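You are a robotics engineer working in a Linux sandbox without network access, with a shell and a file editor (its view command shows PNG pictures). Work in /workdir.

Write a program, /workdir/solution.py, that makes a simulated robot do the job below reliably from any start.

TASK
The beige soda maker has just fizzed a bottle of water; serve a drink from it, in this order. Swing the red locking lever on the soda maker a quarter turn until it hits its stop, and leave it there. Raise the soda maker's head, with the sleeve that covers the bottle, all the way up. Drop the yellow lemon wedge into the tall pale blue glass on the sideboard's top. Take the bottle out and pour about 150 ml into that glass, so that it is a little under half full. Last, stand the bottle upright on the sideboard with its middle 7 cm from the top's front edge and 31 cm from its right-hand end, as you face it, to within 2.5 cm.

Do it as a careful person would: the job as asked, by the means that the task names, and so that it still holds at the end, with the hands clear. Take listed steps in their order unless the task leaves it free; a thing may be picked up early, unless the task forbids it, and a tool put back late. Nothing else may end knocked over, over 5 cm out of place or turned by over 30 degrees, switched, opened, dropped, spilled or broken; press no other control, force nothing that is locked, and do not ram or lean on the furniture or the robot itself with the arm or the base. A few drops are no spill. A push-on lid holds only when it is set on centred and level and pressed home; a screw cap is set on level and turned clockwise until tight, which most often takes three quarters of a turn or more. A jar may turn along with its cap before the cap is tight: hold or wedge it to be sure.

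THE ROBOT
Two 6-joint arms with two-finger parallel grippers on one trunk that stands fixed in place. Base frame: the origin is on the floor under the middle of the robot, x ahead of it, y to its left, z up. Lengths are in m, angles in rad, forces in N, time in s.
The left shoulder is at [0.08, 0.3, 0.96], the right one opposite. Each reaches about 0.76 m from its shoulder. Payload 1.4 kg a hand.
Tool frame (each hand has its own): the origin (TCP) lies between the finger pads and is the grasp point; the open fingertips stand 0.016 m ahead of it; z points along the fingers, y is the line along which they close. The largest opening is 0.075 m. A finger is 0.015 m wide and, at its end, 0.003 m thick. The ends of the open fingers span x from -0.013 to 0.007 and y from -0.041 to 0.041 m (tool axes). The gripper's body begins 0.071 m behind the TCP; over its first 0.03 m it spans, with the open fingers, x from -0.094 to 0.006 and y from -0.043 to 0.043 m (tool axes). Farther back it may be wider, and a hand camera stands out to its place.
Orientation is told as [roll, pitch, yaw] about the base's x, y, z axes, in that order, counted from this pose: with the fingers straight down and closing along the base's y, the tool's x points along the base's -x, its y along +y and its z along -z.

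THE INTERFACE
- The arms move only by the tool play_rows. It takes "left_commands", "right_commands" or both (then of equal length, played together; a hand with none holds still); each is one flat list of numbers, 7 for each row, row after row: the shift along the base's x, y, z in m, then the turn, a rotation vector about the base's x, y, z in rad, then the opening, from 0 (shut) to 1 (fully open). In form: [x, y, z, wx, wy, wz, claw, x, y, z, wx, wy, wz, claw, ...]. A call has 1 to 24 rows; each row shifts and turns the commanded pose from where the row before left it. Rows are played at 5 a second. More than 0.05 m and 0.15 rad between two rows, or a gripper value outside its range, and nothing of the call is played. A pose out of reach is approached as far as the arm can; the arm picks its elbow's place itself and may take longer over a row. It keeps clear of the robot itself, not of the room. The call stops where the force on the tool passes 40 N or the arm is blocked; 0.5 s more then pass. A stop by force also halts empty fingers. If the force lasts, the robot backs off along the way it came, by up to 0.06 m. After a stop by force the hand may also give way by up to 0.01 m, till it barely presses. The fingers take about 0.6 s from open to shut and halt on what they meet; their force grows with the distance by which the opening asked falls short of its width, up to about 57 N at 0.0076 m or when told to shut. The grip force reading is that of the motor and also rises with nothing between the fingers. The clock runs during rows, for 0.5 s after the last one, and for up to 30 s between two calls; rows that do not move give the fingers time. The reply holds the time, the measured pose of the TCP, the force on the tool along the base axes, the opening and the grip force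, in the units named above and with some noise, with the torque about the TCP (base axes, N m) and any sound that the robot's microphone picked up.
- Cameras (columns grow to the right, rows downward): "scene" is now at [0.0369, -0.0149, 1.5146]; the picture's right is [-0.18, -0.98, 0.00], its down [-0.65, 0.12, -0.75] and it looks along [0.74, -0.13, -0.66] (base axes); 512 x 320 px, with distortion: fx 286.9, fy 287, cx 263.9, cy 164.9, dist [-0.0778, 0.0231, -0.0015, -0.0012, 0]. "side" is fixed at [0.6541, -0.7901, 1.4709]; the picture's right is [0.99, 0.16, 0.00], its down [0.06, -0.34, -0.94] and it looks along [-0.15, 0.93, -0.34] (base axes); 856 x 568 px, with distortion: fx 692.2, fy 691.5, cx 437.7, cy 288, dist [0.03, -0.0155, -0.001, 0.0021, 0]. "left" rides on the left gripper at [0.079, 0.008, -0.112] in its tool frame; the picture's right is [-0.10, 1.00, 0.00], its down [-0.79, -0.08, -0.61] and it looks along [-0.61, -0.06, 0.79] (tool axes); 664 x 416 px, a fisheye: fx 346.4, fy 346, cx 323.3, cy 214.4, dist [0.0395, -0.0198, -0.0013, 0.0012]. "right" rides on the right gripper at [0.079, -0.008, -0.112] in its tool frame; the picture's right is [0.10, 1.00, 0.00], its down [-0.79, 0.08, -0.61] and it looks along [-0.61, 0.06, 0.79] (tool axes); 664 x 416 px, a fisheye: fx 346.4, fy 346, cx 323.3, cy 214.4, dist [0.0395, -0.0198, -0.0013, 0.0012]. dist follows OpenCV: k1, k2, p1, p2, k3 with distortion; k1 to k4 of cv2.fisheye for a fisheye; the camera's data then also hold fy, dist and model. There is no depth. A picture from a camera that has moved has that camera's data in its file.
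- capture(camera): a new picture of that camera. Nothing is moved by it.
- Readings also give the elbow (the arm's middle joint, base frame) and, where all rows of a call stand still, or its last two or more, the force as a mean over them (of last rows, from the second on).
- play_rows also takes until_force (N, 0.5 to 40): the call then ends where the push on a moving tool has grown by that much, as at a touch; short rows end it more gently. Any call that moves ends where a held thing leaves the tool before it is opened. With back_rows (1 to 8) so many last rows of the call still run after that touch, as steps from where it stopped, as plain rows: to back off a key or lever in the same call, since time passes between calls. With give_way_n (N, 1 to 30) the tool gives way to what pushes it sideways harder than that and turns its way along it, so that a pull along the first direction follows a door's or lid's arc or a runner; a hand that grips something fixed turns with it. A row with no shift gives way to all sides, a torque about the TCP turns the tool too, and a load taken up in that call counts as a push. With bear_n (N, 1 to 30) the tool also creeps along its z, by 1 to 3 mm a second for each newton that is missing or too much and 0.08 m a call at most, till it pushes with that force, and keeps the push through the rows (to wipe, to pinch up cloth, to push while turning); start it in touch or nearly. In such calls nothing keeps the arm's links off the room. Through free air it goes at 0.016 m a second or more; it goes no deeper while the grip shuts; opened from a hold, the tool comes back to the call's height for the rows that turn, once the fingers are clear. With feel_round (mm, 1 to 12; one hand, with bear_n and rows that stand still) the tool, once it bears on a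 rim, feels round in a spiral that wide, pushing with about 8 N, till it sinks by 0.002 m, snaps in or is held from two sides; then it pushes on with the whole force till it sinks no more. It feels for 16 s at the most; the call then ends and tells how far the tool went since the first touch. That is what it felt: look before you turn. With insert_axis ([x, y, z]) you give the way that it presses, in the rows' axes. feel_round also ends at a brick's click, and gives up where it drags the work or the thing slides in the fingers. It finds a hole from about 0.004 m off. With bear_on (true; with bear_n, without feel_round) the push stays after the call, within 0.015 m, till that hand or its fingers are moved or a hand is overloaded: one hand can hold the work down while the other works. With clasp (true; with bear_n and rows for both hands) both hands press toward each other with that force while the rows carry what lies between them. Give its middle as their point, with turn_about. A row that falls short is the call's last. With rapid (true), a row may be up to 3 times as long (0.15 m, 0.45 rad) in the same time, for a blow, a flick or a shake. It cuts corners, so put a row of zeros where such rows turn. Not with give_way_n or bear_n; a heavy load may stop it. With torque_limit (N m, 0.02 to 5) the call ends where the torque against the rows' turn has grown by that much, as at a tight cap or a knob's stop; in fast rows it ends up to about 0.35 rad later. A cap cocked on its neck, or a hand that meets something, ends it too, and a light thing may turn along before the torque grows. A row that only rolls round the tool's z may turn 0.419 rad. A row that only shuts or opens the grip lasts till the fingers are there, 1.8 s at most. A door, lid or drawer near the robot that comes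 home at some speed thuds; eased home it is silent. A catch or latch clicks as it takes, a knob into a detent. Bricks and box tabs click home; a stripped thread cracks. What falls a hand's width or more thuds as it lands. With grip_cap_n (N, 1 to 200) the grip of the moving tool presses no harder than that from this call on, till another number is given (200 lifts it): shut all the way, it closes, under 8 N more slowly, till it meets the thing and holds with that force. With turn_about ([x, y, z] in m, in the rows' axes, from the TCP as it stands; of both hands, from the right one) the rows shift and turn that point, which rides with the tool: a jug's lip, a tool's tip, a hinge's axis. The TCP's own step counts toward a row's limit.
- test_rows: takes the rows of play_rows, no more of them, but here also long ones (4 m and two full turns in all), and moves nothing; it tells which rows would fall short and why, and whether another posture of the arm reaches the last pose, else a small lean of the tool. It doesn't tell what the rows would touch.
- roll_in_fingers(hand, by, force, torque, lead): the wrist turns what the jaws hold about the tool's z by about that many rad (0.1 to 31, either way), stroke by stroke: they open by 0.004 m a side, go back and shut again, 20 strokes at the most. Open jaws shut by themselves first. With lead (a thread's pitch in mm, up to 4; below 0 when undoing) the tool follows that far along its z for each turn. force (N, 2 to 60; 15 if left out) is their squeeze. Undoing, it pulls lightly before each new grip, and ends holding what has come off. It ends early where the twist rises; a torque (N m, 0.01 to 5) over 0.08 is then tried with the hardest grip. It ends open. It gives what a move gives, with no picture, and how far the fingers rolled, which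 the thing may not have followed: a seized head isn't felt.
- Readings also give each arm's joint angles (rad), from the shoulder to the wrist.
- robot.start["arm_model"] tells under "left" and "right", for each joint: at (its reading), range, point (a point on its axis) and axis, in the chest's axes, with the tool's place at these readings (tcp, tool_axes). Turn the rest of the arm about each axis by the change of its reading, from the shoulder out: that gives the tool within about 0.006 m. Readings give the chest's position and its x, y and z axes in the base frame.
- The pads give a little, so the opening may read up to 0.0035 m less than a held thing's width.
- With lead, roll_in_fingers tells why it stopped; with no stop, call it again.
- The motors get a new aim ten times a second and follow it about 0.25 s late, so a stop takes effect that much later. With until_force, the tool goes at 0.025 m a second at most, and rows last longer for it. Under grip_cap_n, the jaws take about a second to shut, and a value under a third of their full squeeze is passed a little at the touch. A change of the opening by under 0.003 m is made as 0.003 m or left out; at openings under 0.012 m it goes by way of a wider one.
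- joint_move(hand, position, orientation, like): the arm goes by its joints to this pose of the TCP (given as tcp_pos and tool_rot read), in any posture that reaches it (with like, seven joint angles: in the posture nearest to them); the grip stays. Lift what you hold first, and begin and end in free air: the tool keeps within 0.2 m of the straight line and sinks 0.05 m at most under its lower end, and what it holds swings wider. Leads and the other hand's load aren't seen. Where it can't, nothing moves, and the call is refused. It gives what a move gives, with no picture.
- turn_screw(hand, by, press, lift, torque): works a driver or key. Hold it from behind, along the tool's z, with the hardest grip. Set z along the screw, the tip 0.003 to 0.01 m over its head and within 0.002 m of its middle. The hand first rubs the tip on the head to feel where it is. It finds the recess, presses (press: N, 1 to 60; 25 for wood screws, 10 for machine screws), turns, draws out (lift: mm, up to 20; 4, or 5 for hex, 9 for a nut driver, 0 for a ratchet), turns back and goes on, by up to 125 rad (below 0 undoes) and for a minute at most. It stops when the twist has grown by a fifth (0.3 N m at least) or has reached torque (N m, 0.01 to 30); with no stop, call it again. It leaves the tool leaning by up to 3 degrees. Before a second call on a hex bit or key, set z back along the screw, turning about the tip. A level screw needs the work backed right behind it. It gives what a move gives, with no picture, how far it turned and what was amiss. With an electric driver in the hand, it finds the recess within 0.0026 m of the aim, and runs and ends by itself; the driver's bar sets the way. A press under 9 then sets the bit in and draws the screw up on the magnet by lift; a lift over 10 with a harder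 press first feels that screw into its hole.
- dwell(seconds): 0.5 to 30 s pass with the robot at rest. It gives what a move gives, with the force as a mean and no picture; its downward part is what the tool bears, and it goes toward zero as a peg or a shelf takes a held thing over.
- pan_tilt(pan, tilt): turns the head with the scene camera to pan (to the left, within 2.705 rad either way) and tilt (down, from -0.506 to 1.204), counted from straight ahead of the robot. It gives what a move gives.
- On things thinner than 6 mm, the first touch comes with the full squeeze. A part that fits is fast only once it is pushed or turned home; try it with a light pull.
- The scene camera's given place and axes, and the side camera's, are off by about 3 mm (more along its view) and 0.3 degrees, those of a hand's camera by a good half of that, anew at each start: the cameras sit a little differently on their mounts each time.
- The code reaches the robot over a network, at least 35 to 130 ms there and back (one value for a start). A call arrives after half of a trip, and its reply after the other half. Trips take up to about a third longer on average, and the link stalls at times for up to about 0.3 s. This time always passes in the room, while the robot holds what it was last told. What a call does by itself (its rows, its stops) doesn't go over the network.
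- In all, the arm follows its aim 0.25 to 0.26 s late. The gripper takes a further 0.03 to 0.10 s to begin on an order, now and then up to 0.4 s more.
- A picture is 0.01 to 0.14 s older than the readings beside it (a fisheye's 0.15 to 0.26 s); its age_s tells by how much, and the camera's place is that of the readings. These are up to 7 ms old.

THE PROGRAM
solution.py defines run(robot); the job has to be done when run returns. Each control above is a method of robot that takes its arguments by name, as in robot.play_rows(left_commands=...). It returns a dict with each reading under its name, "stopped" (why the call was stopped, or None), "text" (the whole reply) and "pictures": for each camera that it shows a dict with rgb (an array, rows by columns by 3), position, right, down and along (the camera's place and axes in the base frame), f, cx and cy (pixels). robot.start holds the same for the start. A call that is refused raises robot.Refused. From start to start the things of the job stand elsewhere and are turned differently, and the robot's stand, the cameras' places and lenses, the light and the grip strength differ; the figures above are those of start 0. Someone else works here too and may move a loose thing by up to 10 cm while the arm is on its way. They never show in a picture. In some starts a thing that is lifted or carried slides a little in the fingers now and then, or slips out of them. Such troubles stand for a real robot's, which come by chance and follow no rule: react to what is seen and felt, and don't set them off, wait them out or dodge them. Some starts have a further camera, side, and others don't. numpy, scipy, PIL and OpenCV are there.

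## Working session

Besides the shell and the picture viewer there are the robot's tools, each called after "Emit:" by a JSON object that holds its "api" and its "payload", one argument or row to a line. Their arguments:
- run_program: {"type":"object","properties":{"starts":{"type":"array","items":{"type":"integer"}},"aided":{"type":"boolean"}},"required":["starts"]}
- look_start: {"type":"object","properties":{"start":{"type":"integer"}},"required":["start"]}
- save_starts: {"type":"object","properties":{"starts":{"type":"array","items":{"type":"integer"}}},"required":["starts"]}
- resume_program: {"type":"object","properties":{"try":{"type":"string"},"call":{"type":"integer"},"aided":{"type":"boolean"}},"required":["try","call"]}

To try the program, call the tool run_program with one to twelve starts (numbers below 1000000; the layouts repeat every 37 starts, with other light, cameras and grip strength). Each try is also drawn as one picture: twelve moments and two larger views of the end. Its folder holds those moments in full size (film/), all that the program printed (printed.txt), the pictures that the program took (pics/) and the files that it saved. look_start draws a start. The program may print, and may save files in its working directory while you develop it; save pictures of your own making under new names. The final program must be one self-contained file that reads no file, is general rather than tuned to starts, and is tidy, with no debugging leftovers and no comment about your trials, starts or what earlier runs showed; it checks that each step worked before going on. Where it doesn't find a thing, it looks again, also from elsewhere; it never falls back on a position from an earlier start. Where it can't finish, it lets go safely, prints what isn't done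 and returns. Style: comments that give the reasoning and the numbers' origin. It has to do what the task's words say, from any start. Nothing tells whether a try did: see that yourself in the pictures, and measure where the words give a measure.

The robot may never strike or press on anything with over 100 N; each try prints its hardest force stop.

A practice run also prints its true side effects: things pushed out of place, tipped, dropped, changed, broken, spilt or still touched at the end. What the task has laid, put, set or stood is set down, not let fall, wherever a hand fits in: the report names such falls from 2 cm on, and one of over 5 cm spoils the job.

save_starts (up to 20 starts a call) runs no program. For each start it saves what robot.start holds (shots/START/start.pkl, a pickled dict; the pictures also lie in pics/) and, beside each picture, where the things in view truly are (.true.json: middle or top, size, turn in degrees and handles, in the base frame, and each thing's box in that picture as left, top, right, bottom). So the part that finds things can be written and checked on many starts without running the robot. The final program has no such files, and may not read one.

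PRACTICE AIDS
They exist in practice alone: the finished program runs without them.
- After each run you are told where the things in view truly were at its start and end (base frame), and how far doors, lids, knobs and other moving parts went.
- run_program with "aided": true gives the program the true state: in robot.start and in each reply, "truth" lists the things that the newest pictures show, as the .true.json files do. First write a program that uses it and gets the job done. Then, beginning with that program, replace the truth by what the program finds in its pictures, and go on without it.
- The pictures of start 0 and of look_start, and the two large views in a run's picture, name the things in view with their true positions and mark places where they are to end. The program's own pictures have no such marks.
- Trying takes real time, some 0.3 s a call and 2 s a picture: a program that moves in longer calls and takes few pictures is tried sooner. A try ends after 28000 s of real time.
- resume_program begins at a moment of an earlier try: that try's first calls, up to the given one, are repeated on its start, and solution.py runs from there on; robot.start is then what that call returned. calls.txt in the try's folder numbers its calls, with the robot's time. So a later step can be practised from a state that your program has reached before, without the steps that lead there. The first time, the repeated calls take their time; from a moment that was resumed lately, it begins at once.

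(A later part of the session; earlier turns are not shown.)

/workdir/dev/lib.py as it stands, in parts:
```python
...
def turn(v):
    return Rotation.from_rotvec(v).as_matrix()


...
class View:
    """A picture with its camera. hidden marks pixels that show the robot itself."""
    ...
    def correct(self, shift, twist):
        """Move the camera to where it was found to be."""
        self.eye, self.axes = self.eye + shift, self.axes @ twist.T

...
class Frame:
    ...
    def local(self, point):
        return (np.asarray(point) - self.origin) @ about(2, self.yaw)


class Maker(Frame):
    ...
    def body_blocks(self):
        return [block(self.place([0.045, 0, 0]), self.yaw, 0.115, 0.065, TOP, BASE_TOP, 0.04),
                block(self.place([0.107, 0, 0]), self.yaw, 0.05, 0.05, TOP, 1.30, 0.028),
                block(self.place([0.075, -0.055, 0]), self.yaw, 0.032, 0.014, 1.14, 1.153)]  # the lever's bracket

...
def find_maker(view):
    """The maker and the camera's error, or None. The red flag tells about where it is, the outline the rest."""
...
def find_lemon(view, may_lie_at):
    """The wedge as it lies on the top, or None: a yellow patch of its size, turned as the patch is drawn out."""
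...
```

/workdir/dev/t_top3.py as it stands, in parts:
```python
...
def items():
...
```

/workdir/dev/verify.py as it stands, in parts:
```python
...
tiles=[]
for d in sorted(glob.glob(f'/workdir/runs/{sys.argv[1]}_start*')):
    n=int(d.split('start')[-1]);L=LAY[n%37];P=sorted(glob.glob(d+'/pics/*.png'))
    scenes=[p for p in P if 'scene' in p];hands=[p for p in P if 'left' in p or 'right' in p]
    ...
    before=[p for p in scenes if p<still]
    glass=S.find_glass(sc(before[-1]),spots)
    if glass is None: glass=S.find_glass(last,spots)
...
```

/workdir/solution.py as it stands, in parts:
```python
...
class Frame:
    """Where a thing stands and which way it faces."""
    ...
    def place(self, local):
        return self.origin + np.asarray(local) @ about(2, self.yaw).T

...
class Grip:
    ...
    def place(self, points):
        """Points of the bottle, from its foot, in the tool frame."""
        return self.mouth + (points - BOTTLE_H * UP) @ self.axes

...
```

View /workdir/v/b.png

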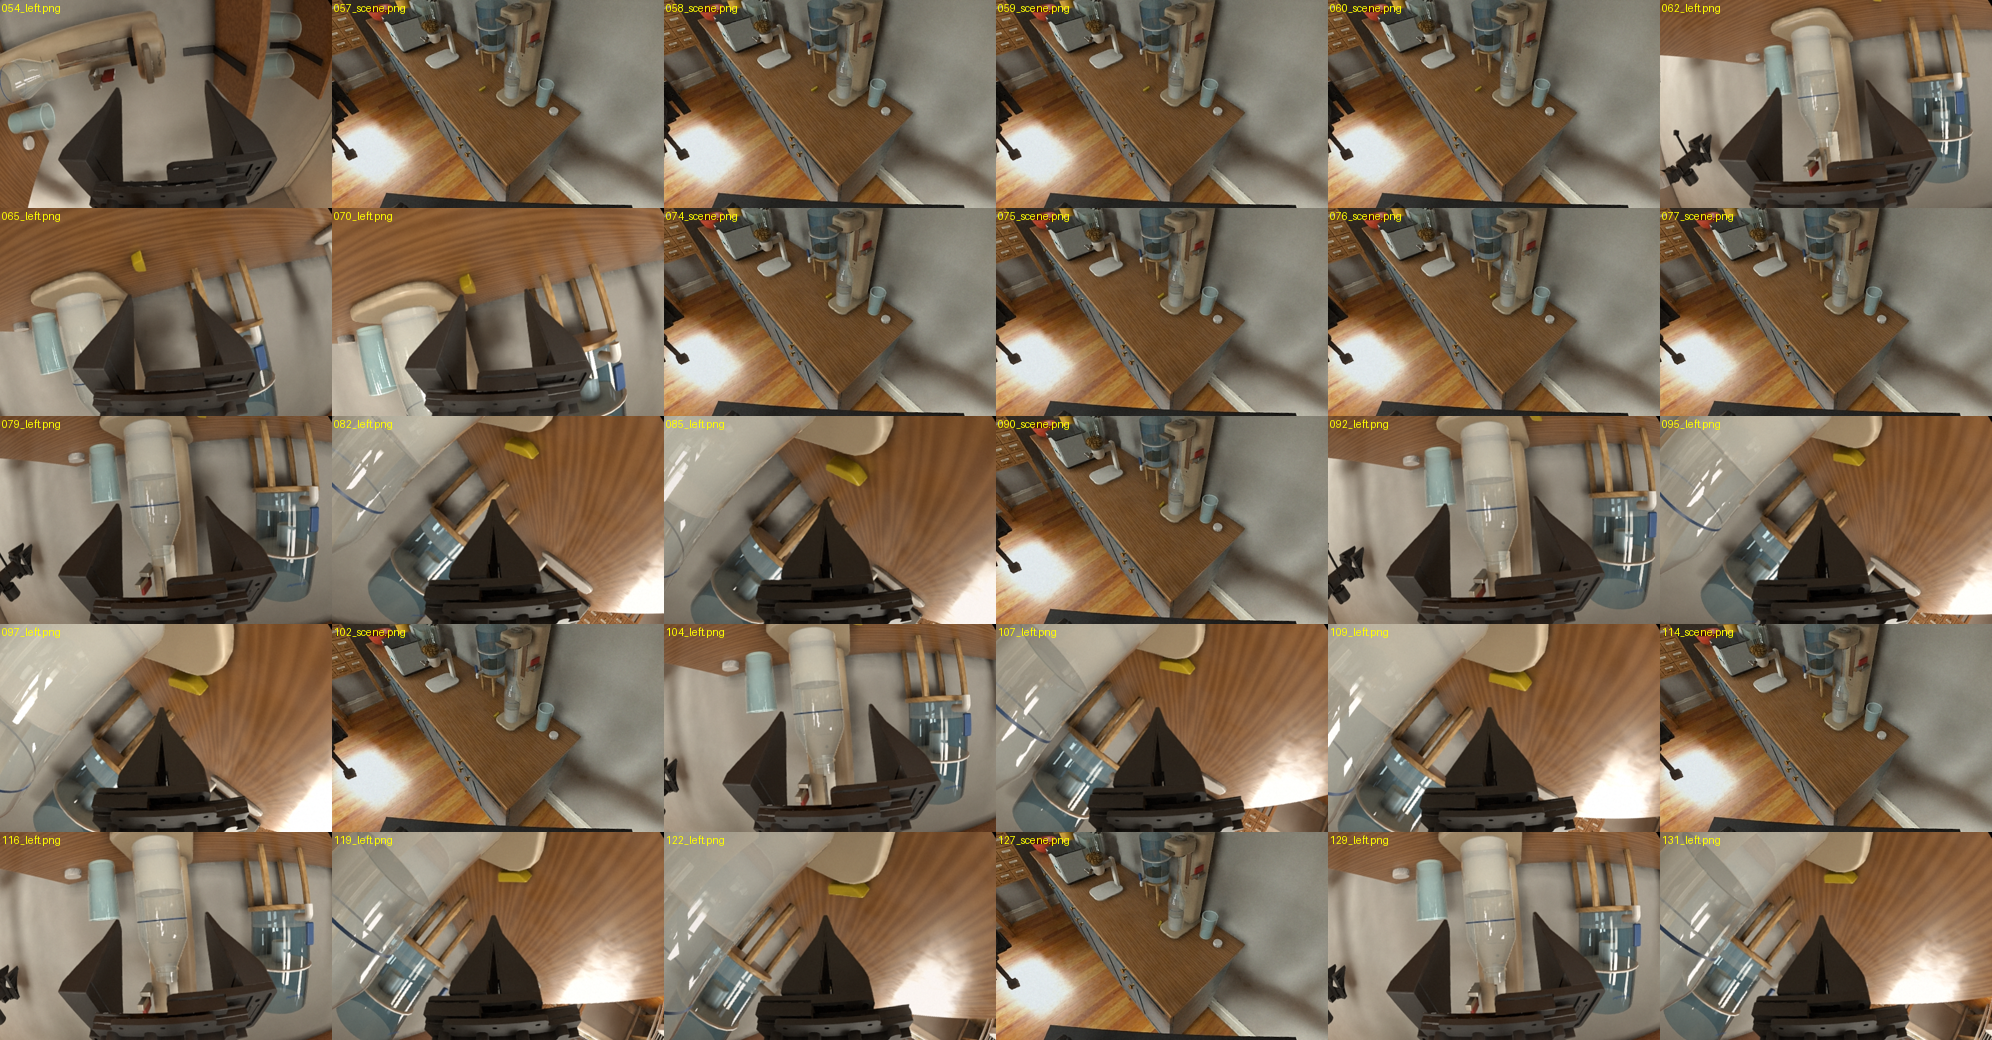

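View /workdir/runs/061_start600/film.png

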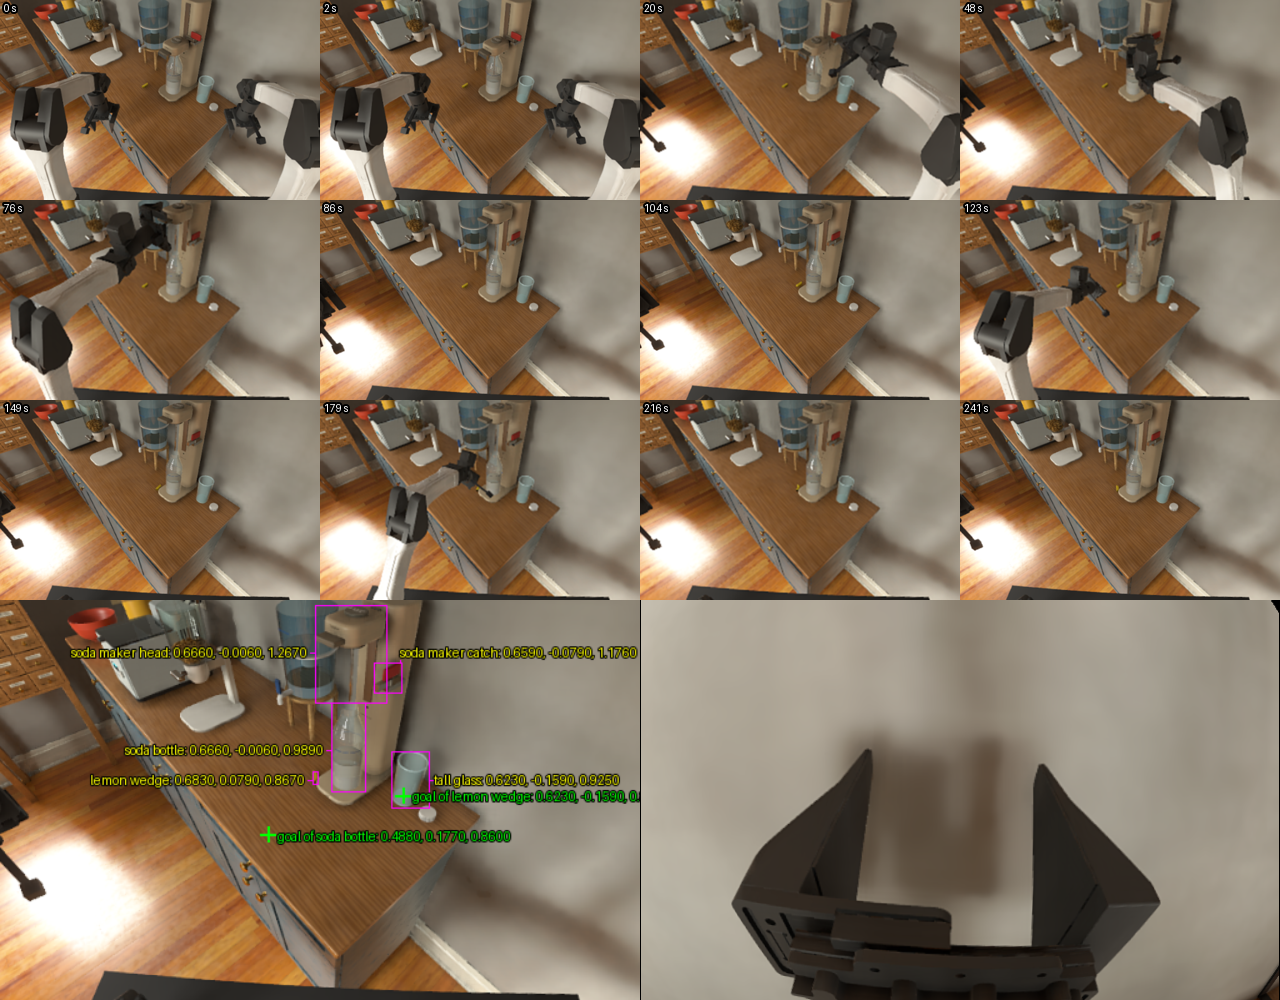

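```bash
cd /workdir && sed -n '/^def plan_pick/,/^def lemon_on_top/p;/^def lowest_tip/,/^def plan_nudge/p' solution.py; cat > /tmp/pull.py <<'E'
import sys,json,pickle
sys.path[:0]=['/workdir/dev']
import numpy as np
from PIL import Image
import lib as S
np.set_printoptions(precision=3,suppress=True)
def load(p):
    c=json.load(open(p[:-4]+'.json'));c['rgb']=np.array(Image.open(p).convert('RGB'));return S.View(c)
d='/workdir/runs/061_start600/pics/'
m,err=S.find_maker(load(d+'001_scene.png'))
print(m.origin,np.degrees(m.yaw))
for n in ('060','077','090','102','114','127','142'):
    v=load(d+n+'_scene.png');v.correct(err[:3],S.turn(err[3:]))
    l=S.find_lemon(v,lambda s:np.linalg.norm(s[:2]-[0.69,0.1])<0.1)
    print(n,l.origin,round(np.degrees(l.yaw)),'local',m.local(l.origin))
for n in ('085','097','109','122','137'):
    c=json.load(open(d+n+'_left.json'));print(n,np.array(c['position']),np.array(c['along']),np.array(c['right']))
print(m.body_blocks())
E
timeout 60 python3 /tmp/pull.py
```

```text
def lowest_tip(R, gap):
    """The middle of the fingertips' lowest corners, in the tool frame."""
    corners = np.vstack([finger_points(gap, sign, [0.016]) for sign in (1, -1)])
    return np.average(corners, 0, np.exp(-corners @ R[2] / 0.0005))


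def over(pose):
    """From where a hand comes down to that pose: above it, and a little back, which keeps it in reach."""
    return pose[0] + 0.06 * UP - 0.04 * pose[1][:, 2] * [1, 1, 0], pose[1]


def room_on_top(work, plan):
    """The fingers alone may touch the top."""
    balls = plan.arm.balls(plan.gap)
    over_top = gaps_to(work.blocks("bottle", "base", "glass"), plan.poses, balls[balls[:, 2] < -0.03]).min()
    way_in = [(plan.poses[0][0] + 0.03 * UP, plan.poses[0][1])]
    return min(over_top, plan.gaps(work.blocks("top"), way_in + plan.poses).min()) - 0.004


def face_maker(work, arm, near):
    """Pointing down, a hand's camera sees too little of the maker. So it looks at that first, from close by."""
    column, ahead, plans = work.maker.place([0.05, 0, 0]), bearing(arm.side, near), []
    for way, back, up, off in itertools.product((level(column - near), heading(ahead)), (0.03, 0.07, 0.12, 0.18),
                                                (0.04, 0.08, 0.13), deg(np.arange(-50, 51, 10))):
        p = near + up * UP - back * way
        askance = wrap(ahead + off - azimuth(column - p))
        plans.append(Plan(arm, FULL_GAP, [(p, aim(ahead + off, deg(-30)))], askance ** 2 + 2 * (up + back)))
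    blocks = work.blocks()
    plan = best_plan(plans, lambda plan: plan.gaps(blocks).min() - 0.03, 0.01)
    if plan:
        work.travel(arm, plan.poses[0], FULL_GAP)
        work.fix(arm, FAR_OFF, least=FAIR_FIT)


def hover(work, plan):
    """Take the hand, corrected by the maker, over the plan's first pose."""
    (p, R), work.plan = plan.poses[0], plan
    face_maker(work, plan.arm, backed((p + 0.06 * UP, R), 0.05)[0])
    work.check_reach(plan)
    work.travel(plan.arm, over((p, R)), plan.gap)


def touch_down(arm, pose):
    """Lower the fingertips until the top holds them back, which shows as a lag behind their goal."""
    for depth in (0.007, 0.012, 0.017, 0.023, 0.029, 0.035, 0.041):
        arm.follow([(pose[0] - depth * UP, pose[1])], 0.05, rest=1)
        lag = -arm.miss()[0][2]
        if lag > 0.004:
            return pose[0] - (depth - lag) * UP, pose[1]
    raise Trouble("the fingers don't meet the top")


# ---------------------------------------------------------------- a maker that stands too far back
# The fingertips nudge the front of its base to the left. It turns about its back edge, 0.19 m from them, which
# brings the lever 0.025 m nearer. That is within the 30 degrees and 0.05 m by which a thing may end out of place.

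NUDGE = deg(16)


def plan_nudge(work):
def plan_pick(work, lemon):
    """A hand that also reaches the glass comes first, since another has to pass the wedge on."""
    plans = []
    for arm in work.arms:
        drop = plan_drop(work, arm, wedge_balls(np.array([0.7, 0, 0.7])))
        for plan in pick_plans(work, arm, lemon):
            plan.cost += drop.cost if drop else 1.5
            plans.append(plan)
    return work.choose(plans, lambda plan: room_on_top(work, plan), wanted=0.01)


def plan_pull(work, lemon):
    """Where no hand can pinch the wedge, a fingertip draws it in by its nearer end, which also turns it.

    Far off, only the lower finger of a flat hand gets there. It bears on the wedge, which follows by friction."""
    plans, blocks = [], work.blocks("top")
    for arm, off, far in itertools.product(work.arms, deg(np.arange(-30, 31, 10)), (0.05, 0.075, 0.1, 0.125)):
        ahead, lengthwise = heading(bearing(arm.side, lemon.origin) + off), heading(lemon.yaw)
        spot = lemon.origin - 0.017 * np.copysign(1, lengthwise @ ahead) * lengthwise + 0.019 * ahead + TOP * UP
        end = lemon.origin - (far - 0.012) * ahead + LEMON_Z * UP
        if work.top.local(end)[0] < 0.035 or distance_to(blocks, end) < 0.02:
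            continue
        left = max(np.linalg.norm((end - mount(arm.side))[:2]) - 0.6, 0)  # from 0.6 m on, few pinches are in reach
        for pitch, roll, gap in itertools.product(deg([-55, -42, -32, -26]), deg([-90, -60, 0, 60, 90]), (0, FULL_GAP)):
            R = aim(azimuth(ahead), pitch, roll)
            tip, cost = lowest_tip(R, gap), 0.3 * abs(off) + 2 * far + 8 * left + 0.5 * pitch + 0.1 * abs(roll) + gap
            start, stop = [(spot - by * ahead - R @ tip, R) for by in (0, far)]
            plans.append(Plan(arm, gap, [start, stop, over(start), over(stop)], cost, tip=tip))
    return work.choose(plans, lambda plan: room_on_top(work, plan), wanted=0.01)


def lemon_on_top(work, view):
[ 0.673 -0.007  0.   ] -45.56251698578982
060 [0.702 0.151 0.   ] 132 local [-0.092  0.132  0.   ]
077 [0.716 0.073 0.   ] 132 local [-0.027  0.087  0.   ]
090 [0.71  0.068 0.   ] 148 local [-0.028  0.079  0.   ]
102 [0.693 0.075 0.   ] 148 local [-0.044  0.072  0.   ]
114 [0.686 0.077 0.   ] 164 local [-0.05   0.069  0.   ]
127 [0.686 0.077 0.   ] 168 local [-0.05   0.069  0.   ]
142 [0.687 0.077 0.   ] 164 local [-0.05   0.069  0.   ]
085 [0.57  0.071 0.939] [ 0.985  0.152 -0.076] [-0.162  0.694 -0.701]
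097 [0.561 0.062 0.94 ] [ 0.987  0.14  -0.083] [-0.158  0.697 -0.7  ]
109 [0.559 0.049 0.964] [ 0.917  0.313 -0.245] [-0.396  0.671 -0.626]
122 [0.56  0.026 0.965] [ 0.846  0.469 -0.255] [-0.514  0.587 -0.626]
137 [0.56  0.025 0.967] [ 0.846  0.471 -0.25 ] [-0.511  0.585 -0.629]
[[np.float64(0.7041109707619703), np.float64(-0.03893405385520693), np.float64(-0.7952159368978748), 0.115, 0.065, 0.86, 0.874, 0.04], [np.float64(0.7475190679758076), np.float64(-0.08320297180306338), np.float64(-0.7952159368978748), 0.05, 0.05, 0.86, 1.3, 0.028], [np.float64(0.6858440744600833), np.float64(-0.09886168103579962), np.float64(-0.7952159368978748), 0.032, 0.014, 1.14, 1.153, 0.0]]
```

```bash
cd /workdir && cmp solution.py runs/061_start626/solution.py && cmp solution.py runs/060_start591/solution.py && echo same && sed -e "s/if int(0)//" -e "s/    n=int(d.split('start')\[-1\]);/    if d.endswith('600'): continue\n    n=int(d.split('start')[-1]);/" -e "s/glass=S.find_glass(sc(before\[-1\]),spots)/spots=spots[np.linalg.norm((spots-L['glass'])[:,:2],axis=1)<0.03];glass=S.find_glass(sc(before[-1]),spots)/" -e "s#glob.glob(f'/workdir/runs/{sys.argv\[1\]}_start\*')#glob.glob('/workdir/runs/061_start*')+['/workdir/runs/060_start606']#" dev/verify.py > /tmp/verify2.py && timeout 200 python3 /tmp/verify2.py 061 2>&1 | cut -c1-120; python3 - <<'E'
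import sys,pickle
sys.path[:0]=['/workdir/dev']
import numpy as np, lib as S
LAY=pickle.load(open('/workdir/dev/layouts.pkl','rb'))
B={592:(.513,.068),593:(.474,.172),595:(.52,.066),598:(.51,.169),601:(.527,.066),603:(.521,.112),605:(.569,.074),609:(.511,.015),615:(.519,.063),619:(.511,.172),626:(.479,.174)}
for n,b in B.items():
    g=S.Frame(*LAY[n%37]['top']).place(S.GOAL)
    print(n,n%37,round(1000*np.linalg.norm(np.array(b)-g[:2])),end=' | ')
E
for d in runs/061_start*; do echo; echo -n "$d "; ls $d/pics | grep png | sed -E 's/^[0-9]+_(.).*/\1/' | tr -d '\n'; done; echo
```

```text
same
606 bottle 380 -> 253 = 127; glass 144 ml (score 0.17, fit 0.64) 138_right.png printed: 
592 bottle 375 -> 237 = 139; glass 154 ml (score 0.14, fit 0.69) 151_right.png printed: 
593 bottle 382 -> 244 = 139; glass 148 ml (score 0.16, fit 0.78) 176_left.png printed: 
595 bottle 377 -> 263 = 115; glass 138 ml (score 0.17, fit 0.78) 147_left.png printed: 
598 bottle 375 -> 241 = 134; glass 151 ml (score 0.15, fit 0.75) 139_right.png printed: 
601 bottle 382 -> 253 = 129; glass 147 ml (score 0.17, fit 0.79) 152_left.png printed: 
603 bottle 377 -> 263 = 115; glass 150 ml (score 0.18, fit 0.65) 212_right.png printed: 
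605 bottle 380 -> 248 = 131; glass 147 ml (score 0.17, fit 0.74) 175_left.png printed: 
609 bottle 375 -> 256 = 119; glass 138 ml (score 0.12, fit 0.66) 149_right.png printed: 
615 bottle 373 -> 256 = 117; glass 142 ml (score 0.17, fit 0.77) 170_right.png printed: 
619 bottle 375 -> 241 = 134; glass 148 ml (score 0.17, fit 0.72) 161_left.png printed: 
626 bottle 377 -> 246 = 131; glass 150 ml (score 0.16, fit 0.62) 138_left.png printed: 
592 0 7 | 593 1 14 | 595 3 4 | 598 6 10 | 601 9 8 | 603 11 8 | 605 13 4 | 609 17 10 | 615 23 7 | 619 27 9 | 626 34 9 | 
runs/061_start592 lrsssssssllllllrrrrlllssssrrrrrssrrrrrrrrrrrrrrrrrrrs
runs/061_start593 lrsssssssrrrrrrrlllsssslllllssllllllllslllllllllllllllllls
runs/061_start595 lrssssssslllllllllllllsssslllllssllllllllllllllllls
runs/061_start598 lrsssssssrrrrrrrlllssssrrrrrssrrrrrrrrrrrrrrrrrssssllllls
runs/061_start600 lrsssssssrrrrrrrlllsssslllsssslllslllslllslllslllslll
runs/061_start601 lrssssssslssslllllllllllllsssslllllssllllllllllllllllllls
runs/061_start603 lrssssssslsssrrssslllllllllllllsssslllsrrrrrsslllllsrrsssrrrrrrrrrrrrrrrrrrs
runs/061_start605 lrssssssslsssllllllsssllllllllllsssslllllssllllllllllllllllls
runs/061_start609 lrsssssssrrrrrrrrrrssssrrrrrssrrssssrrsssrrrrrrrrrrrrrrrs
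runs/061_start615 lrsssssssrrrrrrrlsssrrrssssrrrrrssrrssssrrssssrrrrrrrrrrrrrrrrrrs
runs/061_start619 lrssssssslllllllllllllsssslllllsslllllllllllllllllllls
runs/061_start626 lrsssssssrrrlllllllsssslllllsslllllllllllllllllls
```

View /workdir/v/a.png

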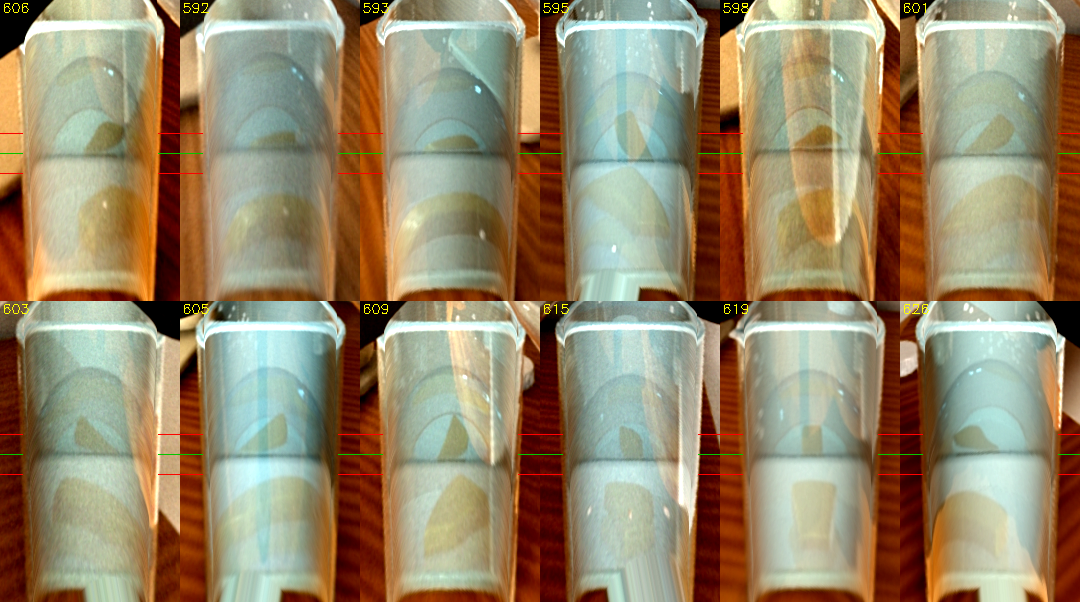

